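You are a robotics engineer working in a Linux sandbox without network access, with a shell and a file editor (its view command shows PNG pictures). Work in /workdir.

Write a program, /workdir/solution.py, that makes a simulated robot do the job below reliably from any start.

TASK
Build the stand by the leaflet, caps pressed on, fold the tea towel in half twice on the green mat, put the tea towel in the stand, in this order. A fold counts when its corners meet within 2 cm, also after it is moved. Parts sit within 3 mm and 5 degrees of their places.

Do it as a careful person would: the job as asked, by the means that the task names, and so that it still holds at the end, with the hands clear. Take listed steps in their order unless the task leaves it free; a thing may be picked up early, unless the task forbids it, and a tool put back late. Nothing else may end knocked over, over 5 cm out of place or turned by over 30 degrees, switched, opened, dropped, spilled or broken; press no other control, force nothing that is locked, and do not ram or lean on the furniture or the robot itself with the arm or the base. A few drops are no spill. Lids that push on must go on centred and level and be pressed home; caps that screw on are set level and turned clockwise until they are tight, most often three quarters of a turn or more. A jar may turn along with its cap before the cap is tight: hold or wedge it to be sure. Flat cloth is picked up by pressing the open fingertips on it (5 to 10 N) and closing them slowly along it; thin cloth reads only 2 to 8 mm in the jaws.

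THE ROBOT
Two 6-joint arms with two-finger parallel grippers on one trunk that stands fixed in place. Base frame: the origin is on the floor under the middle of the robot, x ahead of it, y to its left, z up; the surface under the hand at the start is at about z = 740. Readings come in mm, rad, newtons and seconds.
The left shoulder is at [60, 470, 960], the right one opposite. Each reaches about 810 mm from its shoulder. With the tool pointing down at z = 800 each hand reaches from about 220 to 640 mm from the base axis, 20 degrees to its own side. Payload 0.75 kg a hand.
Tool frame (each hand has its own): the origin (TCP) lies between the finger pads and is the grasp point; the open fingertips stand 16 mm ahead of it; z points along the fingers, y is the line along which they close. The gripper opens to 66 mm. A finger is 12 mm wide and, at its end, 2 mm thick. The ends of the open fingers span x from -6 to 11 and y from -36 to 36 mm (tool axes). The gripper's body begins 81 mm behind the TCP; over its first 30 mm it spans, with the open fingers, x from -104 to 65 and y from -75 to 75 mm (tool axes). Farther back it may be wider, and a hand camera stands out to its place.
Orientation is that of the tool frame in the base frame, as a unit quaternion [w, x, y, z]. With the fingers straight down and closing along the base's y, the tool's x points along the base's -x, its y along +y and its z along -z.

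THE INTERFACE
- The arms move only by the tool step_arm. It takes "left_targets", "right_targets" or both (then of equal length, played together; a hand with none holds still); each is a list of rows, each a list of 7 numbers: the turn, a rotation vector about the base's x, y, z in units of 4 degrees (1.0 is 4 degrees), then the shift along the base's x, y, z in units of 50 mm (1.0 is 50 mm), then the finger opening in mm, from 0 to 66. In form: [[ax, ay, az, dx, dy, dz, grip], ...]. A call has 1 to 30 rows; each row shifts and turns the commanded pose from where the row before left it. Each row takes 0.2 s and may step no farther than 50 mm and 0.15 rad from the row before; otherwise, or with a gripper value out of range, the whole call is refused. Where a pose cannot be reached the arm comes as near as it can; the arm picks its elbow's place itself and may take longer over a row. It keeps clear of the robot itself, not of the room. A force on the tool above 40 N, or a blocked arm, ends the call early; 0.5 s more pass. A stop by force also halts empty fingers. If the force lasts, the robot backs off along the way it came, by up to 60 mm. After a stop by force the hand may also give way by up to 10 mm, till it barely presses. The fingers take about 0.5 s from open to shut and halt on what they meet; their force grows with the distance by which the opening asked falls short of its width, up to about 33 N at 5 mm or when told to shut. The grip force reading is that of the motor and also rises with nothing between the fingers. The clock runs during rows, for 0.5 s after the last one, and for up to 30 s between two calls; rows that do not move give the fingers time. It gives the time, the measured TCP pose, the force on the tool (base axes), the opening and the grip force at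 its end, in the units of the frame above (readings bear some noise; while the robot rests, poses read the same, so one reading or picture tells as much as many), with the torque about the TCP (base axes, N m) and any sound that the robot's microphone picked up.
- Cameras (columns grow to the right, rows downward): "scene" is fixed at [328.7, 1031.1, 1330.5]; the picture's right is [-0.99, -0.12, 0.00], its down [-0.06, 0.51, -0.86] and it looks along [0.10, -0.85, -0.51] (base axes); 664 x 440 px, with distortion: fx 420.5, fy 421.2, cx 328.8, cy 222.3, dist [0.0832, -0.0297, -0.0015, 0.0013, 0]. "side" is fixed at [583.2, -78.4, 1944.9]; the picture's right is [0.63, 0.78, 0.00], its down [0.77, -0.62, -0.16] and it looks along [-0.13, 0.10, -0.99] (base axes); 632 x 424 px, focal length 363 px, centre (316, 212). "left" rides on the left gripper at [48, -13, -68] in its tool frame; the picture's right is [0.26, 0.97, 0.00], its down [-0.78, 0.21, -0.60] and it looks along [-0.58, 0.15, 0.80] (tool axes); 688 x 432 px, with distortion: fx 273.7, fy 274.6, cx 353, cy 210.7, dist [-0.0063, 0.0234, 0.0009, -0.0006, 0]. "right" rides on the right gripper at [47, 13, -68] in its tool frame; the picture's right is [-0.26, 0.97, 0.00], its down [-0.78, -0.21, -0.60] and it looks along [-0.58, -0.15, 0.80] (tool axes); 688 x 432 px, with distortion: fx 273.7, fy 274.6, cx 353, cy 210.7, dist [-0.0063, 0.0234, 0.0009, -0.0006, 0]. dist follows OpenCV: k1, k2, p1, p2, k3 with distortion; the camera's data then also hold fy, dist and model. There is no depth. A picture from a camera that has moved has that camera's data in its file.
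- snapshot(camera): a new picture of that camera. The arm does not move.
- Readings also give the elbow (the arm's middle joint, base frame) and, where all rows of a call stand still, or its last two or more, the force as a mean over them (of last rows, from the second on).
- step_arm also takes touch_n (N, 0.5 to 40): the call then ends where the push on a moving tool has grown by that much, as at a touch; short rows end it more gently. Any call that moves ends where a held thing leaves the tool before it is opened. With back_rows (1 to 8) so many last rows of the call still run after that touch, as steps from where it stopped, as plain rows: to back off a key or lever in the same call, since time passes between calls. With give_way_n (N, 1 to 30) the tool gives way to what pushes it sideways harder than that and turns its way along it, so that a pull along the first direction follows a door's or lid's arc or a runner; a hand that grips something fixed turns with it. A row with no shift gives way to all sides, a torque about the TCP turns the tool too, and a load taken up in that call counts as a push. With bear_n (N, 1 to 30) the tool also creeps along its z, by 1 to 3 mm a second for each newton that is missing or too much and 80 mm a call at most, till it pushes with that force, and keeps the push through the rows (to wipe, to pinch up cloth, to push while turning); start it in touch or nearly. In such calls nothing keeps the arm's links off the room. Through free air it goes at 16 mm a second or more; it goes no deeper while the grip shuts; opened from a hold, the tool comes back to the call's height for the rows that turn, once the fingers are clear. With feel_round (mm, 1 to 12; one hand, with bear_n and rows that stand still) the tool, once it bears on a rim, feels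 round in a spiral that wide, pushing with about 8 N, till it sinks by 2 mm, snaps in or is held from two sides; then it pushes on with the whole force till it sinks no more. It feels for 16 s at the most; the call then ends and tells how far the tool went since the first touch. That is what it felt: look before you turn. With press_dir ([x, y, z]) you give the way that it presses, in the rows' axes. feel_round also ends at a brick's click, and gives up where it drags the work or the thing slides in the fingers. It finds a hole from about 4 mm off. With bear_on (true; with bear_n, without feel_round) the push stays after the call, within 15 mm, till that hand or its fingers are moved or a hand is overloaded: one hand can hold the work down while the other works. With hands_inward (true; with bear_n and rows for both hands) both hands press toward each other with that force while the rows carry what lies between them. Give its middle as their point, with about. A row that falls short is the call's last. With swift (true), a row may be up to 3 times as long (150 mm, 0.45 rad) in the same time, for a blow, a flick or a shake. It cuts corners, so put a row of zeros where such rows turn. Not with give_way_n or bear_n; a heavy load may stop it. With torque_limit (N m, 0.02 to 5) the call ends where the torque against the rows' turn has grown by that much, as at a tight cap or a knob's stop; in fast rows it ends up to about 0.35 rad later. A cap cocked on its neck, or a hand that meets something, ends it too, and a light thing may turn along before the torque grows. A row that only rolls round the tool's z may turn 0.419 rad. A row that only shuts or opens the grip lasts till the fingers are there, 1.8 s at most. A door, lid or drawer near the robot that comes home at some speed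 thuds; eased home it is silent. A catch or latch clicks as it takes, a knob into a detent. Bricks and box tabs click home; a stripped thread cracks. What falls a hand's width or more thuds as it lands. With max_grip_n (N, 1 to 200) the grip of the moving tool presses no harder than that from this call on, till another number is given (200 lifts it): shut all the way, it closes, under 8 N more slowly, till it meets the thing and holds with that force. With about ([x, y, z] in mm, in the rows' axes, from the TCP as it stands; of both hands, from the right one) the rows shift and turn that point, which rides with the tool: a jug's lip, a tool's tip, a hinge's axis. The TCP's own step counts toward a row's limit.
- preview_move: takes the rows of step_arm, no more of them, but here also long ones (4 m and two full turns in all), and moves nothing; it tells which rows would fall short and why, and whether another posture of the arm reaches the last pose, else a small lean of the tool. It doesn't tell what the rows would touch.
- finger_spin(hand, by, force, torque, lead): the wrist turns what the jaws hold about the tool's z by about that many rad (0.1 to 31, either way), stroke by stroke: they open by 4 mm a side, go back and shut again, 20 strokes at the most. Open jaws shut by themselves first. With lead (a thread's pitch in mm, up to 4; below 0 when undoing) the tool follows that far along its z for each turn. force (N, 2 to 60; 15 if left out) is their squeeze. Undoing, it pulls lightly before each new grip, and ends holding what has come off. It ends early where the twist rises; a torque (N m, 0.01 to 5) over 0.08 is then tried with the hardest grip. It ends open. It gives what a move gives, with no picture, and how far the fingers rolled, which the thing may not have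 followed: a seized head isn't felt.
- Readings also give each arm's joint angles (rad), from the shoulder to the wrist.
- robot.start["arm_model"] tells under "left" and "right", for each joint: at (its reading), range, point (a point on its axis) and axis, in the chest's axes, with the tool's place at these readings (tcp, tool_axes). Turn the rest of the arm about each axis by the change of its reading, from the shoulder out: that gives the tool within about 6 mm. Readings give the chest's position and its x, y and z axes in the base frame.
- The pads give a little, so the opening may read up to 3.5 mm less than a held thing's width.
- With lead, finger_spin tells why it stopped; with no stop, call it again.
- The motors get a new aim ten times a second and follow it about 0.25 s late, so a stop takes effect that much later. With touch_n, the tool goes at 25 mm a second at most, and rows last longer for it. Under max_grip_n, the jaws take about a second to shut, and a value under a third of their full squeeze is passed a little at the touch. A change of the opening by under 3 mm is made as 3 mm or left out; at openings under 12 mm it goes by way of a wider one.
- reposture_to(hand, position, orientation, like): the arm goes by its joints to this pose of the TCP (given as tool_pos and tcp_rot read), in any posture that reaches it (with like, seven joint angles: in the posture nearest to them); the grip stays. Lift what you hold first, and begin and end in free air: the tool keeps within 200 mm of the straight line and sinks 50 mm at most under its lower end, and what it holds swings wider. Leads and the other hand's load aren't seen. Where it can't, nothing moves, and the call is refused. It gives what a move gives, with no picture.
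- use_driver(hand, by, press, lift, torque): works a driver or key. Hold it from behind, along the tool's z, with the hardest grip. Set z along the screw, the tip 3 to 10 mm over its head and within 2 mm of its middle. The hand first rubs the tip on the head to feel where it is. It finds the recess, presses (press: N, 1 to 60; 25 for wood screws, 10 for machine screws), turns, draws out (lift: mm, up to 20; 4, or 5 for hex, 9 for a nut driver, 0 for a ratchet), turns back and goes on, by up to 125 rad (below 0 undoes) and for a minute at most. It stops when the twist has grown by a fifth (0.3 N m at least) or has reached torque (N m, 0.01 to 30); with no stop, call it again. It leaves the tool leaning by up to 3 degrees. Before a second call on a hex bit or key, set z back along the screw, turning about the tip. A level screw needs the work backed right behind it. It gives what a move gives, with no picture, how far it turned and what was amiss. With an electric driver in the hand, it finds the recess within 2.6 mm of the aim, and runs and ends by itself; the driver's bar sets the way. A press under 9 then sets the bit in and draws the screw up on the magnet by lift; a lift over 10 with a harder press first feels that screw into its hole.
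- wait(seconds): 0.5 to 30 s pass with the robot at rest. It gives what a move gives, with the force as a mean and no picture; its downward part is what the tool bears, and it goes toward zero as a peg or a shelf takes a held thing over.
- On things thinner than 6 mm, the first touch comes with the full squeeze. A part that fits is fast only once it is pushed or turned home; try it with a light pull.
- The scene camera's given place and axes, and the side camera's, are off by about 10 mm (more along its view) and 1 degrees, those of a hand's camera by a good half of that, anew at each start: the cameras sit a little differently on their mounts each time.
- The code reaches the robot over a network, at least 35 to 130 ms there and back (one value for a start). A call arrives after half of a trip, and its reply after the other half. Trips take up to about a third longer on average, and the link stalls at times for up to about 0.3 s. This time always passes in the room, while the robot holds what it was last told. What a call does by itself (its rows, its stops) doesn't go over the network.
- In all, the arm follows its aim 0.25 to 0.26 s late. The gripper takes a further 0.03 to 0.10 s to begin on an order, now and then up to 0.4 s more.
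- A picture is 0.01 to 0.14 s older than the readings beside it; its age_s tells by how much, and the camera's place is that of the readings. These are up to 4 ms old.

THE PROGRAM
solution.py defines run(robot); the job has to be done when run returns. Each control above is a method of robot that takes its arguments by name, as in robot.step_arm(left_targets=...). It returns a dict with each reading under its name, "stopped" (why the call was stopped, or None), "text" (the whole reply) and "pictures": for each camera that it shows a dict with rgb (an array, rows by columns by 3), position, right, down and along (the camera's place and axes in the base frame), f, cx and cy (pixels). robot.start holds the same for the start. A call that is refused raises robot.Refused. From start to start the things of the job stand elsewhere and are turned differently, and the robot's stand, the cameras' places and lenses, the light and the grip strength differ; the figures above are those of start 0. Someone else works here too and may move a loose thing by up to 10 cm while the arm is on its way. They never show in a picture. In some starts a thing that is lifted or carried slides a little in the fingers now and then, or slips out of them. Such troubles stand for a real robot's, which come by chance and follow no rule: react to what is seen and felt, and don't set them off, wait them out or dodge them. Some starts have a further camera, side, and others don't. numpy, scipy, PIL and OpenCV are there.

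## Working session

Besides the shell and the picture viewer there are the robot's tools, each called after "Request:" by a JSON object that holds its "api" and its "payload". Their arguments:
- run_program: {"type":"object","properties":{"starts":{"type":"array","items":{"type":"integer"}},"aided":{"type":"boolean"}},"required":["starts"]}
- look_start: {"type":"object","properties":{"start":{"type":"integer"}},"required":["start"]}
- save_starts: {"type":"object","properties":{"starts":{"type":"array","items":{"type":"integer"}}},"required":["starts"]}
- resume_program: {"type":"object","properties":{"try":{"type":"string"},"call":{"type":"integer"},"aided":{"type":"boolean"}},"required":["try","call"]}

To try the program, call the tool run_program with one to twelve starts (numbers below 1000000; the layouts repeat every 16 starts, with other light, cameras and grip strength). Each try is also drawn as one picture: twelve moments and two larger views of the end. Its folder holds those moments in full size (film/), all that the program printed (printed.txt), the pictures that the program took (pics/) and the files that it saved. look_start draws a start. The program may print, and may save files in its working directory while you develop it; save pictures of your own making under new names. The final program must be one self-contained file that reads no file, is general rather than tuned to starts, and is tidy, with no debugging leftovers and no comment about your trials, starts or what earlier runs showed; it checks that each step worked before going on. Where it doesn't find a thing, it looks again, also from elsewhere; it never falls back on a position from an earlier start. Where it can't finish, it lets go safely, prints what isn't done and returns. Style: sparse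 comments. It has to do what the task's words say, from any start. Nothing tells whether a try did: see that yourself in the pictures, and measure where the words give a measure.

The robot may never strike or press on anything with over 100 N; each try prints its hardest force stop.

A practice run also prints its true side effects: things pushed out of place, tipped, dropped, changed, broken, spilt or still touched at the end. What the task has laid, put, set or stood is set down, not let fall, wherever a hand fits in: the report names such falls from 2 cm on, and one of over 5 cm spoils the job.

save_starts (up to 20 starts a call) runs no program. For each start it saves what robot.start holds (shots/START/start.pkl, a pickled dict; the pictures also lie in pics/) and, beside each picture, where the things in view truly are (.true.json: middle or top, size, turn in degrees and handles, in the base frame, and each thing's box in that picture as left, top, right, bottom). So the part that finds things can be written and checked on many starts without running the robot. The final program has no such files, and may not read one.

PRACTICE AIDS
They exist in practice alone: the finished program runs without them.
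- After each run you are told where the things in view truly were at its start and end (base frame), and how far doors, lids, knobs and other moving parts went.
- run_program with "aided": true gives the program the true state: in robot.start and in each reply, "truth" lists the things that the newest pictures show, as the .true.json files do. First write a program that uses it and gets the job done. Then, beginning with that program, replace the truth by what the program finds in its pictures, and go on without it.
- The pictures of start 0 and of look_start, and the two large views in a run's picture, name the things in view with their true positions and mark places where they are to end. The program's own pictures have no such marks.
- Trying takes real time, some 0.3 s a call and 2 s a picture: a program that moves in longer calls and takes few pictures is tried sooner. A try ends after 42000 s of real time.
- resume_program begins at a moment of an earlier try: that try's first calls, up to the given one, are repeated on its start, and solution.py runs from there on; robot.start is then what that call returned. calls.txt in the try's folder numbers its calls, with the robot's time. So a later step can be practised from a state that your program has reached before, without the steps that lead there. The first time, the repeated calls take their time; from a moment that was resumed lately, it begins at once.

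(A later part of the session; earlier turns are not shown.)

```bash
cd /workdir && cat src/a_geom.py src/b_arm.py
```

```text
"""Builds the tea towel stand, folds the towel twice and lays it in the stand.

Lengths are in mm. Poses are 4 x 4 matrices in the base frame.
"""
import copy
import functools
import itertools

import cv2
import numpy as np
from scipy.optimize import least_squares
from scipy.spatial.transform import Rotation

import pickle, time, traceback  #dev
LOG = open('log.txt', 'w') if __name__ != 'sol' else None  #dev
KEPT = []  #dev
def say(*a):  #dev
    with np.printoptions(precision=2, suppress=True, linewidth=250):  #dev
        print(*[round(x, 2) if isinstance(x, float) else x for x in a], file=LOG, flush=True)  #dev
def keep(*a):  #dev
    if LOG:  #dev
        with open('log.pkl', 'ab') as f:  #dev
            pickle.dump(a, f)  #dev

TABLE = 740.0
UP = np.array([0.0, 0.0, 1.0])
rad, deg, norm = np.radians, np.degrees, np.linalg.norm


class Trouble(Exception):
    """A step that did not work."""


# ---------------------------------------------------------------- geometry

def rx(a):
    c, s = np.cos(a), np.sin(a)
    return np.array([[1, 0, 0], [0, c, -s], [0, s, c]])


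def ry(a):
    c, s = np.cos(a), np.sin(a)
    return np.array([[c, 0, s], [0, 1, 0], [-s, 0, c]])


def rz(a):
    c, s = np.cos(a), np.sin(a)
    return np.array([[c, -s, 0], [s, c, 0], [0, 0, 1]])


def spin(vector):
    return cv2.Rodrigues(np.asarray(vector, float))[0]


def turn_of(matrix):
    return Rotation.from_matrix(matrix[:3, :3]).as_rotvec()


def frame(position=(0, 0, 0), axes=np.eye(3)):
    pose = np.eye(4)
    pose[:3, :3], pose[:3, 3] = axes, position
    return pose


def inverse(pose):
    return frame(-pose[:3, :3].T @ pose[:3, 3], pose[:3, :3].T)


def apply(pose, points):
    return np.asarray(points, float) @ pose[:3, :3].T + pose[:3, 3]


def shifted(pose, by):
    return frame(pose[:3, 3] + by, pose[:3, :3])


def raised(pose, by):
    return shifted(pose, by * UP)


def blend(a, b, share):
    axes = spin(share * turn_of(b @ inverse(a))) @ a[:3, :3]
    return frame(a[:3, 3] + share * (b[:3, 3] - a[:3, 3]), axes)


def unit(vector):
    return vector / max(norm(vector), 1e-9)


def wrap(angle, period=2 * np.pi):
    return (angle + period / 2) % period - period / 2


def bearing(vector):
    return np.arctan2(vector[1], vector[0])


def toward(angle):
    return np.array([np.cos(angle), np.sin(angle), 0.0])


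def at_height(point, z):
    return np.array([point[0], point[1], z])


def tool_pose(position, heading, pitch=0.0, roll=0.0):
    """Fingers down; the hand camera looks along heading, and pitch leans the fingers that way."""
    return frame(position, rz(heading) @ rx(roll) @ ry(np.pi - pitch))


def heading_of(pose):
    return bearing(pose[:3, 1]) - np.pi / 2


# ---------------------------------------------------------------- arms

UPPER_ARM, FOREARM, HAND = np.array([59.6, 0.0, 300.0]), 300.0, 199.8
TIP = 16.0
OPEN = 66.0
SIDEWAYS = [0, 3, 5]
JOINT_LOW = np.array([-2.0, -1.6, 0.45, -2.6, 0.15, -2.9])
JOINT_HIGH = np.array([2.0, 1.17, 2.95, 2.6, 2.1, 2.9])
FRICTION, LOAD_FRICTION = rad([0.33, 0.1, 0.38, 0.15, 0.1, 0.2]), rad([0, 0.08, 0, 0, 0, 0])
SAG = rad([0.0, 0.13, 0.085, 0.0, 0.0, 0.0])
GIVE = rad([0.25, 0.25, 0.25, 0.8, 0.6, 0.8])


class Arm:
    """Kinematics, calibration and friction state of one arm."""

    def __init__(self, name, start):
        self.name = name
        self.side = 1 if name == 'left' else -1
        self.shoulder = np.array(start['arm_model'][name]['point'][1]) + start['chest position']
        self.errors = np.zeros(16)
        self.tint = np.ones(3, np.float32)
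        self.grip = OPEN
        self.update(start)
        self.aim = self.read.copy()
        self.slack = np.zeros(6)
        self.goal = self.pose
        self.mount = inverse(self.fk(self.read)) @ camera_pose(start['pictures'][name])

    def update(self, reply):
        w, x, y, z = reply[self.name + '_tcp_rot']
        axes = Rotation.from_quat([x, y, z, w]).as_matrix()
        self.read = self.ik(frame(reply[self.name + '_tool_pos'], axes))
        self.opening = reply[self.name + '_grip_width']
        self.force = np.array(reply[self.name + '_contact_force'])

    def fk(self, q):
        upper = rz(q[0]) @ ry(q[1])
        fore = upper @ ry(q[2])
        axes = fore @ rz(q[3]) @ ry(q[4]) @ rz(q[5])
        return frame(self.shoulder + upper @ UPPER_ARM + FOREARM * fore[:, 2] + HAND * axes[:, 2], axes)

    def ik(self, pose):
        wrist = pose[:3, 3] - HAND * pose[:3, 2] - self.shoulder
        upper, crook = norm(UPPER_ARM), np.arctan2(UPPER_ARM[0], UPPER_ARM[2])
        bend = np.arccos(np.clip((wrist @ wrist - upper ** 2 - FOREARM ** 2) / (2 * upper * FOREARM), -1, 1))
        waist = bearing(wrist)
        lift = (np.arctan2(norm(wrist[:2]), wrist[2]) - crook
                - np.arctan2(FOREARM * np.sin(bend), upper + FOREARM * np.cos(bend)))
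        rest = (rz(waist) @ ry(lift + bend + crook)).T @ pose[:3, :3]
        return np.array([waist, lift, bend + crook, bearing(rest[:, 2]),
                         np.arccos(np.clip(rest[2, 2], -1, 1)), np.arctan2(rest[2, 1], -rest[2, 0])])

    def margin(self, pose):
        """How far the nearest joint is from its limit at this pose; below zero it is out of reach."""
        q = self.ik(pose)
        return min((q - JOINT_LOW).min(), (JOINT_HIGH - q).min())

    @staticmethod
    def load(q):
        """Rough gravity torque on each joint, N m."""
        fore = ry(q[1] + q[2])
        hand = fore @ rz(q[3]) @ ry(q[4])
        lever = np.cross(hand[:, 2], -0.7 * UP)
        elbow = lever[1] + 4.1 * fore[0, 2]
        shoulder = elbow + 0.024 * (ry(q[1]) @ UPPER_ARM)[0]
        return np.array([0.0, shoulder, elbow, lever @ fore[:, 2], lever @ hand[:, 1], 0.0])

    def offsets(self, q, errors=None):
        errors = self.errors if errors is None else errors
        flex = np.r_[0, errors[12:16], 0] * (self.load(q) - [0, 8, 4, 0, 0, 0])
        return rad(errors[:6] + flex)

    def true_camera(self, q, errors=None):
        errors = self.errors if errors is None else errors
        mount = frame(self.mount[:3, 3] + errors[6:9], spin(rad(errors[9:12])) @ self.mount[:3, :3])
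        return self.fk(q + self.offsets(q, errors)) @ mount

    @property
    def pose(self):
        return self.fk(self.read + self.offsets(self.read))

    def reading_for(self, pose):
        q = self.ik(pose)
        return q - self.offsets(q)

    def lag(self, q, slack):
        """How far the joints rest from their aim after moving in the directions slack (-1 to 1)."""
        load = self.load(q)
        return SAG * load - slack * (FRICTION + LOAD_FRICTION * np.abs(load))

    def torques(self, q, force):
        """The joint torques, in N m, with which the fingertips exert a force."""
        tip = apply(self.fk(q), TIP * UP)
        return np.array([(apply(self.fk(q + 1e-3 * joint), TIP * UP) - tip) @ force for joint in np.eye(6)])

    def pushing(self, q, force):
        """The aim with which the arm stands at q and pushes straight down with that force."""
        torque = self.torques(q, -force * UP)
        return q + GIVE * torque - self.lag(q, np.clip(torque, -1, 1))

    def natural_heading(self, point):
        return bearing(point - self.shoulder)


def camera_pose(picture):
    axes = np.array([picture['right'], picture['down'], picture['along']], float).T
    return frame(picture['position'], Rotation.from_matrix(axes).as_matrix())


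class Rig:
    """Moves the arms to true poses and takes pictures."""

    def __init__(self, robot):
        self.robot = robot
        self.left, self.right = Arm('left', robot.start), Arm('right', robot.start)
        self.arms = (self.left, self.right)
        self.clock = 0.0  #dev
        self.calls = 0  #dev
        self.truth = robot.start.get('truth')  #dev

    def note(self, reply):
        for arm in self.arms:
            arm.update(reply)
        self.clock = reply['clock']  #dev
        self.calls += 1  #dev
        self.reply = reply  #dev
        return reply

    def resync(self, arm, pose=None):
        """Gives the arm an absolute aim, after a call that left the aim unknown."""
        if pose is not None:
            arm.goal = pose
        q = arm.reading_for(arm.goal)
        arm.slack = np.clip((q - arm.read) / rad(0.3), -1, 1)
        arm.aim = q - arm.lag(q, arm.slack)
        aim = arm.fk(arm.aim)
        x, y, z, w = Rotation.from_matrix(aim[:3, :3]).as_quat()
        self.note(self.robot.reposture_to(hand=arm.name, position=aim[:3, 3].tolist(), orientation=[w, x, y, z]))

    def send(self, aims, grips=None, **options):
        """Plays joint aims, {arm: [q, ...]}, ramping to any new grips; returns why it was stopped, if it was."""
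        count = len(next(iter(aims.values())))
        widths = {arm: np.linspace(arm.grip, (grips or {}).get(arm, arm.grip), count + 1)[1:] for arm in aims}
        for first in range(0, count, 30):
            rows, part = {}, slice(first, first + 30)
            for arm, path in aims.items():
                poses = [arm.fk(q) for q in [arm.aim] + path[part]]
                rows[arm.name + '_targets'] = [
                    [*(deg(turn_of(b @ inverse(a))) / 4).tolist(), *((b - a)[:3, 3] / 50).tolist(), float(width)]
                    for a, b, width in zip(poses, poses[1:], widths[arm][part])]
                arm.aim, arm.grip = path[part][-1], widths[arm][part][-1]
            reply = self.note(self.robot.step_arm(**rows, **options))
            keep('step', self.calls, [(a.name, a.aim.copy(), a.read.copy(), a.force, np.array(reply[a.name + '_moment']), reply.get(a.name + '_mean force'), a.slack.copy()) for a in aims])  #dev
            if reply['stopped'] or 'out of reach' in reply['text']:
                say('   STOP', reply['stopped'], [l for l in reply['text'].split('\n') if 'reach' in l])  #dev
                for arm in aims:
                    arm.aim, arm.goal = arm.read.copy(), arm.pose
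                return reply['stopped'] or 'out of reach'
        return None

    @staticmethod
    def eased(paths, speed):
        """The places on the paths, counted in poses, of rows that ease in and out."""
        spans = np.max([[max(norm((b - a)[:3, 3]), 270 * norm(turn_of(b @ inverse(a))), 1e-3)
                         for a, b in zip(path, path[1:])] for path in paths], axis=0)
        marks, steps = np.r_[0, np.cumsum(spans)], []
        while sum(steps) < marks[-1]:
            steps.insert(0, min(0.2 * speed, 6.0 * 2 ** min(len(steps), 4)))
        if len(steps) > 3:
            steps = [steps[0] / 2] + steps
        return np.interp(np.cumsum(steps) / sum(steps) * marks[-1], marks, np.arange(len(marks)))

    def follow(self, paths, speed=180.0, pressing=False, push=None, **options):
        """Moves along {arm: [pose, ...]} together, at no speed a row to each pose; push is a force to exert on the way."""
        paths = {arm: [arm.goal] + path for arm, path in paths.items()}
        count = len(next(iter(paths.values())))
        places = self.eased(paths.values(), speed) if speed else range(1, count)
        aims, slacks = {}, {}
        for arm, path in paths.items():
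            aims[arm] = []
            last, slack = arm.reading_for(path[0]), arm.slack
            for place in places:
                k = min(int(place), count - 2)
                pose = blend(path[k], path[k + 1], place - k)
                q = arm.reading_for(pose)
                if arm.margin(pose) < min(-0.06, arm.margin(path[0]) - 0.01) or abs(q[5] - last[5]) > 1:
                    raise Trouble(f'the {arm.name} arm cannot reach {pose[:3, 3].round()}')
                torque = np.zeros(6) if push is None else arm.torques(q, push)
                slack = np.clip(slack + (q - last) / rad(0.1), -1, 1)
                slack[1:3] = np.where(np.abs(torque) > 0.3, np.sign(torque), slack)[1:3]
                if pressing:
                    slack[1] = max(slack[1], 0.3)
                last = q
                aims[arm].append(q + GIVE * torque - arm.lag(q, slack))
            slacks[arm] = slack
        aims = self.within_limits(aims)
        for arm, path in paths.items():
            arm.goal, arm.slack = path[-1], slacks[arm]
        return self.send(aims, **options)

    @staticmethod
    def within_limits(aims):
        """Splits the rows that would step too far."""
        out = {arm: [] for arm in aims}
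        for row in zip(*aims.values()):
            lasts = [out[arm][-1] if out[arm] else arm.aim for arm in aims]
            pairs = [(arm.fk(a), arm.fk(b)) for arm, a, b in zip(aims, lasts, row)]
            parts = int(max(max(norm((b - a)[:3, 3]) / 47, norm(turn_of(b @ inverse(a))) / 0.143) for a, b in pairs)) + 1
            for arm, a, b in zip(aims, lasts, row):
                out[arm] += [a + (b - a) * (k + 1) / parts for k in range(parts)]
        return out

    def move(self, arm, *poses, speed=180.0):
        """A free move; a wide turn of the wrist goes the way that its joint allows."""
        path = [arm.goal]
        for pose in poses:
            start, roll = path[-1], (arm.ik(path[-1])[5], arm.ik(pose)[5])
            if abs(roll[1] - roll[0]) > 1.5:
                for share in (0.25, 0.5, 0.75):
                    fingers = unit(start[:3, 2] + share * (pose[:3, 2] - start[:3, 2]))
                    axes = spin(np.cross(start[:3, 2], fingers)) @ start[:3, :3]
                    q = arm.ik(frame(blend(start, pose, share)[:3, 3], axes))
                    path.append(arm.fk(np.r_[q[:5], roll[0] + share * (roll[1] - roll[0])]))
            path.append(pose)
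        self.move_together({arm: path[1:]}, speed)

    def move_together(self, paths, speed=180.0, **options):
        stopped = self.follow(paths, speed, **options)
        if stopped:
            for arm in paths:
                self.resync(arm, arm.pose)
            raise Trouble(f'a move was stopped: {stopped}')

    def settle(self, *arms, within=1.0, tries=5):
        """Works off what friction left of the way to the goal."""
        for _ in range(tries):
            aims = {}
            for arm in arms:
                miss = arm.goal @ inverse(arm.pose)
                if max(norm((arm.goal - arm.pose)[:3, 3]), 130 * norm(turn_of(miss))) < within:
                    continue
                q = arm.reading_for(arm.goal)
                due = np.abs(q - arm.read) > within * rad([0.055, 0.055, 0.08, 0.15, 0.15, 0.2])
                way = np.sign(q - arm.read)
                onward = due & (way * arm.slack > 0.99)
                arm.slack = np.where(due, way, arm.slack)
                aim = np.where(onward, arm.aim + q - arm.read, np.where(due, q - arm.lag(q, 0.85 * arm.slack), arm.aim))
                aims[arm] = [(arm.aim + aim) / 2, aim]
            if not aims or self.send(aims):
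                break
            say('      settle', *[np.r_[(a.goal - a.pose)[:3, 3], deg(turn_of(a.goal @ inverse(a.pose)))] for a in aims])  #dev

    def home_in(self, arm, pose, within=0.35, tries=14):
        """Comes down onto pose again and again, each time with only the joints that are still off."""
        want = arm.reading_for(pose)
        out, radius = toward(want[0]), norm((pose[:3, 3] - arm.shoulder)[:2])
        away = rad([0.6, -1.2, -1.3, 0.8, 2.5, 1.0])
        lag, back = arm.lag(want, -np.sign(away)), arm.lag(want, np.sign(away))
        moving, count, still = np.ones(6, bool), np.zeros(6), arm.aim
        for attempt in range(tries):
            rows = [want + away - back] * 2 + [want + share * away - lag for share in (0.5, 0.15, 0)]
            if self.send({arm: [np.where(moving, row, still) for row in rows]}):
                raise Trouble('the hand was stopped above the stand')
            count += moving
            lag += moving * (arm.read - arm.aim - lag) / np.minimum(count, 3)
            still = arm.aim.copy()
            still[SIDEWAYS] = (arm.read - (lag + back) / 2)[SIDEWAYS]
            miss, turn = apply(pose, TIP * UP) - apply(arm.pose, TIP * UP), turn_of(pose @ inverse(arm.pose))[2]
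            allowed = within * (1 + 0.08 * attempt)
            swing = miss @ np.cross(UP, out)
            moving[0] = abs(swing) > allowed
            moving[[1, 2, 4]] = abs(miss @ out) > 1.3 * allowed or abs(miss[2]) > 2
            want[0] = arm.read[0] + moving[0] * swing / radius
            twist = turn - (want[0] - arm.read[0])
            moving[3], moving[5] = False, 130 * abs(twist) > allowed
            want[5] = arm.read[5] - twist
            say('      home', np.array([miss @ out, swing, miss[2], deg(turn)]), moving.astype(int))  #dev
            if not moving.any():
                break
        arm.goal, arm.slack = arm.pose, -np.sign(away)
        arm.slack[SIDEWAYS] = 0
        return still - arm.read

    def jaws(self, arm, opening, rows=1, **options):
        arm.grip = opening
        self.send({arm: [arm.aim] * rows}, **options)
        return arm.opening

    def shoot(self, arm, tag=''):
        reply = self.robot.snapshot(camera=arm.name)
        picture = reply['pictures'][arm.name]
        self.truth = reply.get('truth')  #dev
        shot = Shot(picture, arm)
        say('   shot', self.calls + 1, arm.name, tag, 't', self.clock, arm.pose[:3, 3])  #dev
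        self.calls += 1  #dev
        keep('shot', self.calls, tag, arm.name, picture, arm.errors.copy(), arm.mount, arm.opening, self.truth)  #dev
        return shot
```

```bash
cd /workdir && cat src/f_hand.py src/g_build.py
```

```text
# ---------------------------------------------------------------- looking, taking and setting down

CAMERA_TURN = rad(14.5)
CLEAR = TABLE + 145


def leaned(arm, pose, pivot=None, margin=0.1):
    """The pose, leaned away from the shoulder about pivot just enough to be in reach."""
    pivot = pose[:3, 3] if pivot is None else pivot
    axis = toward(arm.natural_heading(pivot) - np.pi / 2)
    for angle in rad(np.arange(0, 60, 2.0)):
        option = frame(pivot, spin(axis * angle)) @ shifted(pose, -pivot)
        if arm.margin(option) > margin or arm.ik(option)[4] < JOINT_LOW[4] + margin:
            return option
    return pose


def view_pose(arm, target, heading, distance, slant=9.0, tilt=0.0):
    """The camera faces heading and sees target slant degrees below its picture's top, tilt degrees off the vertical."""
    pose = tool_pose(target, heading - arm.side * CAMERA_TURN)
    sight = rz(heading) @ ry(np.pi - rad(slant)) @ UP
    pose = shifted(pose, -distance * sight - pose[:3, :3] @ arm.mount[:3, 3])
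    pose = frame(target, spin(toward(heading - np.pi / 2) * rad(tilt - slant))) @ shifted(pose, -target)
    return leaned(arm, pose, target, 0.15)


def tip_pose(point, heading, pitch=0.0):
    """The tool with the lowest corner of its fingertips at point."""
    pose = tool_pose(point, heading, pitch)
    return shifted(pose, -pose[:3, :3] @ [8 * np.tanh(pitch * 8), 0, TIP])


def least_pitch(arm, point, heading, margin=0.12):
    for pitch in rad(np.arange(0, 41, 2.5)):
        if arm.margin(tip_pose(point, heading, pitch)) > margin:
            break
    return pitch


def handy(arm, point, heading):
    """heading or its opposite, whichever suits the wrist; it is biased toward the middle of the table."""
    best = arm.natural_heading(point) - 0.25 * arm.side
    return best + wrap(heading - best, np.pi)


class Hands(Rig):
    """Moves that serve every kind of part."""

    def travel(self, arm, *poses, height=CLEAR, opening=None):
        """Goes to the first pose over the given height, and on through the others."""
        start, end = arm.goal, poses[0]
        over = [leaned(arm, raised(pose, height - pose[2, 3]), margin=0.0) for pose in (start, end) if pose[2, 3] < height - 1]
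        if opening is not None and start[2, 3] < height - 1:
            self.move(arm, over.pop(0))
        arm.grip = arm.grip if opening is None else opening
        self.move(arm, *over, *poses)

    def rest(self, arm):
        self.travel(arm, tool_pose(arm.shoulder + [280, 0, 20], 0))

    def look(self, arm, target, heading, distance, slant=9.0, tilt=9.0, tag=''):
        self.travel(arm, view_pose(arm, target, heading, distance, slant, tilt), opening=OPEN if arm.grip else None)
        return self.shoot(arm, tag)

    def grasp(self, arm, pose, opening):
        """Comes down along the fingers and shuts them; returns the width held."""
        back = -pose[:3, 2]
        self.travel(arm, shifted(pose, 45 * back), shifted(pose, 22 * back), opening=opening)
        self.settle(arm, within=2.5, tries=2)
        self.lower(arm, pose)
        return self.jaws(arm, 0)

    def lower(self, arm, pose):
        """Comes down to pose, the last of the way by the readings."""
        self.move(arm, raised(pose, 5), speed=50)
        for _ in range(2):
            left = arm.pose[2, 3] - pose[2, 3]
            if left > 1.2:
                self.sink(arm, [raised(arm.goal, -min(left - 0.3, 7))], arm.aim - arm.reading_for(arm.goal), 4.0)

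    def let_go(self, arm, by=14.0):
        self.jaws(arm, min(arm.opening + by, OPEN))
        self.move(arm, leaned(arm, shifted(arm.goal, -30 * arm.goal[:3, 2]), margin=0.0), speed=100)

    def sink(self, arm, poses, bias, step):
        """Goes through poses in short rows, with the offset of the aim that home_in has found."""
        rows = []
        for a, b in zip([arm.goal] + poses, poses):
            count = int(norm((b - a)[:3, 3]) / step) + 1
            rows += [arm.reading_for(blend(a, b, (k + 1) / count)) + bias for k in range(count)]
        arm.goal = poses[-1]
        return self.send({arm: rows + rows[-1:]})

    def press(self, arm, forces, floor):
        """Pushes straight down with each force in turn, following what gives way until the tool is down to floor."""
        for force in forces:
            arm.goal = frame(at_height(arm.goal[:3, 3], arm.pose[2, 3]), arm.goal[:3, :3])
            if arm.goal[2, 3] < floor:
                break
            aim = arm.pushing(arm.reading_for(arm.goal), force)
            stopped = self.send({arm: [(arm.aim + aim) / 2, aim, aim]})
            say('   press', force, (arm.pose - arm.goal)[:3, 3], deg(turn_of(arm.pose @ inverse(arm.goal))), arm.force)  #dev
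            if stopped:
                self.resync(arm, arm.pose)
                break

    def drag(self, pulls, heading, depth):
        """Presses the open fingertips on spots and pulls them along: {arm: (from, to)}."""
        pitches = {arm: max(least_pitch(arm, spot, heading) for spot in ends) for arm, ends in pulls.items()}

        def poses(end, height):
            return {arm: [tip_pose(ends[end] + height * UP, heading, pitches[arm])] for arm, ends in pulls.items()}

        for arm in pulls:
            self.travel(arm, *poses(0, 40)[arm], *poses(0, 12)[arm], opening=OPEN)
        self.settle(*pulls, within=2)
        self.move_together(poses(0, -depth), speed=30)
        self.move_together(poses(1, -depth), speed=40, pressing=True)
        self.move_together(poses(1, 50), speed=100)


# ---------------------------------------------------------------- building the stand

MIDDLE = np.array([430.0, 0.0, CLOTH])
SWAP = np.array([350.0, 0.0, CLOTH])
ACROSS = rz(np.pi / 2)
LEAFLET = [(LONG, frame([0, -DOWEL_Y, 0])), (LONG, frame([0, DOWEL_Y, 0])),
           (SHORT, frame([DOWEL_X, 0, 11], ACROSS)), (SHORT, frame([-DOWEL_X, 0, 11], ACROSS)),
           (LONG, frame([0, -DOWEL_Y, 22])), (LONG, frame([0, DOWEL_Y, 22])),
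           (SHORT, frame([DOWEL_X, 0, 33], ACROSS)), (SHORT, frame([-DOWEL_X, 0, 33], ACROSS)),
           (BOARD, frame([DOWEL_X, 0, 44], ACROSS))]
LEFT_VIEWS = ((300, 420, 5), (410, 330, 5), (520, 430, 5), (640, 350, 12), (750, 400, 25))
RIGHT_VIEWS = ((330, -430, 5), (500, -380, 5))
LEFT_SIDE, RIGHT_SIDE = ((200, 60), (900, 780)), ((180, -780), (820, -100))
PECKS = np.array([[-0.5, 0, 0], [-0.5, 0, 0], [-2.2, 0, 0], [0, 1.7, 0], [0, -1.7, 0], [1.5, 0, 0], [-2, 2, 0], [-2, -2, 0]])


def spine(bar, pose):
    return apply(pose, np.linspace(*bar.holes, 40)[2:-2])


class Builder(Hands):
    """Puts the stand together. The left hand passes the parts to the right one by laying them on the towel."""

    def __init__(self, robot):
        super().__init__(robot)
        self.mat, self.stand, self.board, self.slats, self.caps, self.built = None, None, None, [], [], []

    def prepare(self):
        shots = []
        for arm in self.arms:
            self.resync(arm, tool_pose(arm.shoulder + [260, 0, 40], 0))
        for arm in self.arms:
            for pose in calibration_poses(arm, MIDDLE):
                self.move(arm, pose)
                shots.append(self.shoot(arm, 'cal'))
            self.rest(arm)
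        if calibrate(self.arms, shots, MIDDLE) > 1:
            raise Trouble('the hand cameras could not be calibrated')
        self.mat = find_mat(shots)

    def survey(self, arm, views):
        return [self.look(arm, np.array([x, y, TRAY]), 0, 370, 10, tilt, 'survey') for x, y, tilt in views]

    def survey_slats(self):
        shots = self.survey(self.left, LEFT_VIEWS)
        self.slats, self.caps = find_slats(shots, *LEFT_SIDE), find_caps(shots, *LEFT_SIDE)
        say('SLATS', *['%s(%d,%d,%d)%.2f' % (bar.name[0], *pose[:3, 3], merit) for bar, pose, merit in self.slats], np.array(self.caps).ravel())  #dev

    def survey_stand(self):
        shots = self.survey(self.right, RIGHT_VIEWS)
        self.stand, reds = find_stand(shots, *RIGHT_SIDE)
        if reds < 0.3:
            raise Trouble('the base of the stand was not found')
        return shots

    def stand_shape(self):
        corners = [apply(spot, block) for bar, spot in self.built for block in bar.shape.blocks]
        return stand_shape([(pair.min(0), pair.max(0)) for pair in corners])

    def measure_stand(self, bar=None, held=None):
        """Brings the stand's pose up to date from two close views."""
        for _ in range(2):
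            ahead = bearing(self.stand[:, 0])
            shots = [self.look(self.right, apply(self.stand, spot), ahead + turn, 270, 12, tilt, 'stand')
                     for spot, turn, tilt in (([-100, 60, 0], -0.2, 16), ([100, -60, 0], 1.5, 18))]
            if bar:
                shots = [shot.without(bar.shape.corners, shot.tool @ held) for shot in shots]
            shape = self.stand_shape()
            pose = search(shape, self.stand, shots, np.array([6, 6, 0, 0, 0, 2]))
            pose, support = fit(shape, pose, shots, np.array([3, 3, 1, 0.1, 0.1, 1]))
            say('STAND', pose[:3, 3], float(deg(bearing(pose[:, 0]))), support, 'moved', (inverse(self.stand) @ pose)[:3, 3], deg(turn_of(inverse(self.stand) @ pose)))  #dev
            keep('stand', self.calls, pose, len(self.built))  #dev
            if support > 0.6:
                self.stand = pose
                return shots
            self.survey_stand()
        raise Trouble('the stand was not found')

    def stand_stays(self, bar, held):
        """Whether one more look finds the stand where it was."""
        shot = self.look(self.right, apply(self.stand, [-100, 60, 0]), bearing(self.stand[:, 0]) - 0.2, 230, 12, 16, 'check')
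        shot = shot.without(bar.shape.corners, shot.tool @ held)
        pose, support = fit(self.stand_shape(), self.stand, [shot], np.array([1, 1, 0.3, 0.1, 0.1, 0.3]))
        say('   check', support, (inverse(self.stand) @ pose)[:3, 3])  #dev
        return support > 0.5 and norm((pose - self.stand)[:2, 3]) < 1.5

    def measure(self, arm, bar, guess):
        """The pose of the bar that lies nearest to guess, and the closest picture of it."""
        for _ in range(3):
            centre, shots = apply(guess, [0, 0, SLAT_HEIGHT]), []
            for distance, tilt in ((190, 9), (250, 20)):
                shots.append(self.look(arm, centre, handy(arm, centre, bearing(guess[:, 1])), distance, tilt=tilt, tag='bar'))
                if bar is BOARD:
                    found = [find_board(shots[-1], guess)]
                else:
                    found = [slat[1:] for slat in find_slats(shots, centre[:2] - 220, centre[:2] + 220) if slat[0] is bar]
                found = [option for option in found if norm(option[0][:2, 3] - centre[:2]) < 130]
                pose, merit = min(found or [(guess, 0)], key=lambda option: norm(option[0][:2, 3] - centre[:2]))
                say('BAR', bar.name, pose[:3, 3], float(deg(bearing(pose[:, 0]))), float(merit), len(found))  #dev
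                if merit > (0.55 if bar is BOARD else 0.7):
                    break
            if merit < 0.45:
                break
            if norm(pose[:2, 3] - centre[:2]) < 20:
                return pose, shots[0]
            guess = pose
        raise Trouble(f'a {bar.name} is not where it was')

    def take(self, arm, bar, pose):
        """Grips a bar in its middle; returns its pose in the hand."""
        tips = apply(pose, [0, 0, SIGN_TOP - 22 if bar is BOARD else 3.5])
        grip = tool_pose(tips + TIP * UP, handy(arm, tips, bearing(pose[:, 0])))
        grip = leaned(arm, grip, tips, margin=0.03)
        grip = raised(grip, 6 * np.abs(grip[2, :2]).sum())
        width = self.grasp(arm, grip, 22 if bar is BOARD else 32)
        say('TAKE', arm.name, bar.name, width, (inverse(arm.pose) @ pose)[:3, 3], deg(np.arcsin(grip[2, :2])))  #dev
        if abs(width - (7 if bar is BOARD else 17)) > 2.5:
            self.let_go(arm)
            raise Trouble(f'the {arm.name} hand missed a {bar.name}')
        return squared(inverse(arm.pose) @ pose)

    def put(self, arm, held, pose, height, *by_way_of):
        """Sets the held thing down at pose, carrying it at the given height."""
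        tool = pose @ inverse(held)
        self.travel(arm, *by_way_of, raised(tool, height - pose[2, 3]), raised(tool, 20), height=height + (tool - pose)[2, 3])
        self.lower(arm, tool)
        self.let_go(arm)

    def lay_on_swap(self, arm, bar, held, height):
        pose = frame(SWAP, rz(0 if held[0, 0] < 0 else np.pi))
        level = height + held[2, 3]
        self.put(arm, held, pose, height, frame([410, 0.8 * arm.goal[1, 3], level], arm.goal[:3, :3]))
        return pose

    def park_board(self, shots):
        """Moves the price board from the base to a bare spot of the table."""
        arm = self.right
        pose, _ = self.measure(arm, BOARD, self.stand @ frame(axes=ACROSS))
        footprint = [[x, y, 0] for x in range(-120, 121, 10) for y in (-20, 0, 20)]
        spots = [raised(self.stand @ frame([x, y, 0]), TABLE - BASE) for x, y in ((0, -190), (40, -190), (80, -190), (0, -170))]
        spot = max(spots, key=lambda spot: min(share_of(WOOD, apply(spot, footprint), shots), 0.95))
        held = self.take(arm, BOARD, pose)
        self.board = spot if held[0, 0] < 0 else spot @ HALF_TURN
        self.put(arm, held, self.board, BASE + WOOD_TOP + 22)

    def bring_near(self, bar, pose):
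        """Drags a slat that lies beyond a good grip toward the robot, as far as the table is bare."""
        arm = self.left
        centre = apply(pose, [0, 0, SLAT_HEIGHT])
        heading = arm.natural_heading(centre)
        heading += wrap(bearing(pose[:, 1]) - heading, np.pi)
        ahead = toward(heading)
        shot = self.look(arm, centre - 125 * ahead, heading, 260, 4, 4, 'lane')
        lanes = [spine(bar, shifted(pose, -step * ahead - SLAT_HEIGHT * UP)) for step in range(25, 130, 5)]
        by = -max(10 + 5 * np.cumprod([share_of(WOOD, lane, [shot]) > 0.9 for lane in lanes]).sum(), 20) * ahead
        say('DRAG', centre, by)  #dev
        self.drag({arm: (centre + 2 * ahead, centre + 2 * ahead + by)}, heading, 3)
        return shifted(pose, by)

    def pass_slat(self, bar):
        """The left hand lays the nearest slat of a kind where the right one reaches it."""
        arm = self.left
        if not any(slat[0] is bar for slat in self.slats):
            self.survey_slats()
        options = [k for k, slat in enumerate(self.slats) if slat[0] is bar]
        if not options:
            raise Trouble(f'no {bar.name} was found')
        nearest = min(options, key=lambda k: (self.slats[k][2] < 0.75, norm(self.slats[k][1][:2, 3] - arm.shoulder[:2])))
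        pose, shot = self.measure(arm, bar, self.slats.pop(nearest)[1])
        for _ in range(3):
            grip = leaned(arm, tool_pose(pose[:3, 3] + TIP * UP, bearing(pose[:, 0])), pose[:3, 3], margin=0.03)
            if abs(grip[2, 1]) < np.sin(rad(13)):
                break
            pose, shot = self.measure(arm, bar, self.bring_near(bar, pose))
        held = self.take(arm, bar, pose)
        covered = np.isin(shot.colour_at(spine(bar, pose)), (PALE, RED))
        end = 1 if pose[1, 0] < 0 else -1
        if covered[::-end][:3].all():
            say('COVERED', covered.astype(int))  #dev
            self.move(arm, raised(arm.goal, 4), shifted(raised(arm.goal, 4), -end * (40 + 7 * covered.sum()) * pose[:3, 0]), speed=80)
        pose = self.lay_on_swap(arm, bar, held, TABLE + 48)
        self.rest(arm)
        return pose

    def take_to_mount(self, bar, guess):
        """The right hand takes a bar; returns its exact pose in the hand and the pivot that the camera reads for it."""
        arm = self.right
        pose, _ = self.measure(arm, bar, guess)
        if pose[:3, 0] @ guess[:3, 0] < 0:
            pose = pose @ HALF_TURN
        held = self.take(arm, bar, pose)
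        shot = self.shoot(arm, 'ref')
        pose, support = fit(bar.shape, shot.tool @ held, [shot], np.array([0.01, 1, 0.1, 0.1, 0.1, 0.5]))
        held = inverse(shot.tool) @ pose
        say('HELD', held[:3, 3], float(deg(wrap(bearing(held[:, 0]), np.pi))), deg(held[2, :2]), support)  #dev
        return held, pivot_in_hand(shot, bar, held)

    def mount(self, bar, spot, held, zero):
        """Threads the held bar on its two dowels and lowers it to its place; False if it is still in the hand."""
        arm, first, ends = self.right, held, bar.holes * [1, 1, 0]
        tool = self.stand @ spot @ inverse(held)
        if bar is not BOARD and tool[:3, 0] @ toward(handy(arm, tool[:3, 3], heading_of(tool))) > 0:
            spot = spot @ HALF_TURN
        tops = np.where(apply(spot, ends)[:, 0] > 0, WOOD_TOP, RED_TOP)
        entry = frame([0, 0, tops.mean() - spot[2, 3]], ry((tops[0] - tops[1]) / bar.span))

        def in_hand(tag):
            return pivoted(first, pivot_in_hand(self.shoot(arm, tag), bar, first) - zero)

        def heights():
            return apply(inverse(self.stand) @ arm.pose @ held, ends)[:, 2]

        for attempt in range(3):
            if attempt or not self.stand_stays(bar, held):
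                self.measure_stand(bar, held)
            place = self.stand @ spot
            place = shifted(place, rz(arm.natural_heading(place[:3, 3])) @ PECKS[self.misses % len(PECKS)])
            aim = place @ entry @ inverse(held)
            self.travel(arm, raised(aim, 20), height=BASE + WOOD_TOP + 20 + held[2, 3])
            if norm(turn_of(in_hand('hover') @ inverse(held))) > rad(0.8 if bar is BOARD else 0.4):
                say('SLID')  #dev
                return False
            bias = self.home_in(arm, raised(aim, 5), within=0.45)
            reached = arm.goal @ held @ inverse(entry)
            at = (apply(inverse(self.stand @ spot @ entry) @ arm.pose @ held, ends) - ends).ravel()  #dev
            stopped = self.sink(arm, [raised(arm.goal, aim[2, 3] - 7 - arm.goal[2, 3])], bias, 2.5)
            if not stopped and heights().mean() > tops.mean() - 4.5:
                self.press(arm, [6, 10], tops.mean() - 5 + aim[2, 3] - (aim @ held)[2, 3] + self.stand[2, 3])
            held = in_hand('engaged')
            say('PECK', bar.name, PECKS[self.misses % len(PECKS)], heights() - tops, at, (apply(inverse(self.stand @ spot @ entry) @ arm.pose @ held, ends) - ends).ravel())  #dev
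            if not stopped and (heights() < tops - 2.5).all():
                seat = frame(at_height(reached[:3, 3], place[2, 3]), rz(bearing(reached[:, 0]))) @ inverse(held)
                self.sink(arm, [raised(seat, max(tops.mean() - spot[2, 3] - 22, 2)), raised(seat, -2)], bias, 3.0)
                if heights().mean() > spot[2, 3] + 2:
                    self.press(arm, [6, 10], seat[2, 3] + 1)
                say('SEAT', heights() - spot[2, 3], arm.force, (inverse(self.stand @ spot) @ arm.pose @ held)[:3, 3])  #dev
                if heights().mean() < spot[2, 3] + 3.5:
                    self.let_go(arm)
                    return True
            self.misses += 1
            self.move(arm, raised(arm.goal, BASE + WOOD_TOP + 22 + held[2, 3] - arm.goal[2, 3]), speed=60)
            held = in_hand('lifted')
            if norm(turn_of(held @ inverse(first))) > rad(5):
                break
        return False

    def add(self, bar, spot):
        self.misses = 0
        guess = self.board if bar is BOARD else self.pass_slat(bar)
        for _ in range(6):
            held, zero = self.take_to_mount(bar, guess)
            if self.mount(bar, spot, held, zero):
                self.built.append((bar, spot))
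                shots = self.measure_stand()
                say('BUILT', len(self.built), float(share_of(bar.colour, spine(bar, self.stand @ spot), shots)), 'call', self.calls)  #dev
                return
            if bar is BOARD:
                self.put(self.right, held, guess, BASE + WOOD_TOP + 22)
            else:
                guess = self.lay_on_swap(self.right, bar, held, BASE + WOOD_TOP + 22)
        raise Trouble(f'a {bar.name} does not go on its dowels')

    def measure_cap(self, arm, spot):
        for _ in range(3):
            heading = arm.natural_heading(spot)
            shots = [self.look(arm, spot, heading, 160, 14, 12, 'cap')]
            found = find_caps(shots, spot[:2] - 130, spot[:2] + 130)
            if not found:
                break
            aimed, spot = spot, min(found, key=lambda cap: norm(cap - spot))
            if norm(aimed - spot) < 25:
                shots.append(self.look(arm, spot, heading - arm.side * 0.5, 190, 14, 38, 'cap'))
                pose, overlap = cap_pose(shots, spot)
                say('CAP', pose[:3, 3], pose[:3, 2], overlap)  #dev
                if overlap > 0.8:
                    return pose
        raise Trouble('a cap is not where it was')

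    def take_cap(self, arm, pose, grip):
        width = self.grasp(arm, grip, 38)
        say('TAKE cap', width, (inverse(arm.pose) @ pose)[:3, 3], deg(np.arcsin(grip[2, :2])))  #dev
        if not 19 < width < 25:
            self.let_go(arm)
            raise Trouble(f'the {arm.name} hand missed a cap')
        held = inverse(arm.pose) @ pose
        held[1, 3] = 0
        return held

    def take_upright_cap(self, arm, pose):
        tips = pose[:3, 3] - 4.5 * UP
        grip = leaned(arm, tool_pose(tips + TIP * UP, arm.natural_heading(tips)), pose[:3, 3] + 3 * UP, margin=0.03)
        return self.take_cap(arm, frame(pose[:3, 3], rz(heading_of(grip))), grip)

    def turn_cap(self, arm, pose):
        """Takes a cap that is not upright with the hand leaning one way and sets it down leaning the other."""
        centre, head = pose[:3, 3], pose[:3, 2]
        heading = bearing(head) if head[2] > -0.9 else arm.natural_heading(centre)
        way = np.sign(toward(heading) @ toward(handy(arm, centre, heading)))
        grip = tool_pose(centre, handy(arm, centre, heading), -way * rad(33))
        grip = leaned(arm, shifted(grip, -9 * grip[:3, 2]), centre, margin=0.03)
        held = self.take_cap(arm, pose, grip)
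        tool = tool_pose(SWAP, arm.natural_heading(SWAP) * 0.5, way * rad(35))
        place = frame(SWAP + 13 * UP, (tool @ held)[:3, :3])
        say('TURN', place[:3, 2])  #dev
        self.put(arm, held, place, TABLE + 55)
        return place[:3, 3]

    def pass_cap(self):
        """The left hand stands a cap where the right one reaches it."""
        arm = self.left
        if not self.caps:
            self.survey_slats()
        if not self.caps:
            raise Trouble('no cap was found')
        self.caps.sort(key=lambda spot: -norm(spot - arm.shoulder))
        spot = self.caps.pop()
        for _ in range(4):
            pose = self.measure_cap(arm, spot)
            if pose[2, 2] > 0.9:
                break
            spot = self.turn_cap(arm, pose)
        else:
            raise Trouble('a cap does not stand upright')
        if norm(pose[:2, 3] - SWAP[:2]) > 35:
            held = self.take_upright_cap(arm, pose)
            pose = frame(SWAP + CAP_HEIGHT / 2 * UP, rz(arm.natural_heading(SWAP)))
            self.put(arm, held, pose, TABLE + 55)
        self.rest(arm)
        return pose[:3, 3]

    def add_cap(self, y):
        arm = self.right
        spot = self.pass_cap()
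        held = self.take_upright_cap(arm, self.measure_cap(arm, spot))
        top = apply(self.stand, [-DOWEL_X, y, RED_TOP])
        heading = arm.natural_heading(top)
        shot = self.look(arm, top, heading, 125, 14, 10, 'stub')
        stub, overlap = match(STUB, frame(top), [shot], [red_near(shot, top - 5 * UP, 12)], [2, 2, 0, 0])
        cap = shot.tool @ held
        seen, covers = match(CAP, cap, [shot], [red_near(shot, cap[:3, 3], 15)], [1, 1, 0, 0])
        say('STUB', stub[:3, 3] - top, overlap, 'in hand', (inverse(cap) @ seen)[:3, 3], covers)  #dev
        aim = frame(stub[:3, 3] + CAP_HEIGHT / 2 * UP, rz(heading - arm.side * CAMERA_TURN)) @ inverse(held)
        self.move(arm, raised(aim, 22))
        bias = self.home_in(arm, raised(aim, 4), within=0.3)
        self.shoot(arm, 'hovercap')
        self.sink(arm, [raised(arm.goal, -4)], bias, 1.0)
        arm.goal = aim
        say('   touch', (arm.pose - aim)[:3, 3], arm.force)  #dev
        self.press(arm, [3, 6, 10, 14, 18, 22, 26, 26], 0)
        self.shoot(arm, 'pressed')
        self.press(arm, [3], 0)
        self.let_go(arm)
        seat = apply(self.stand, [-DOWEL_X, y, SLATS_TOP + CAP_HEIGHT / 2])
        pose = self.measure_cap(arm, seat)
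        say('CAPPED', pose[:3, 3] - seat)  #dev
        self.measure_stand()
```

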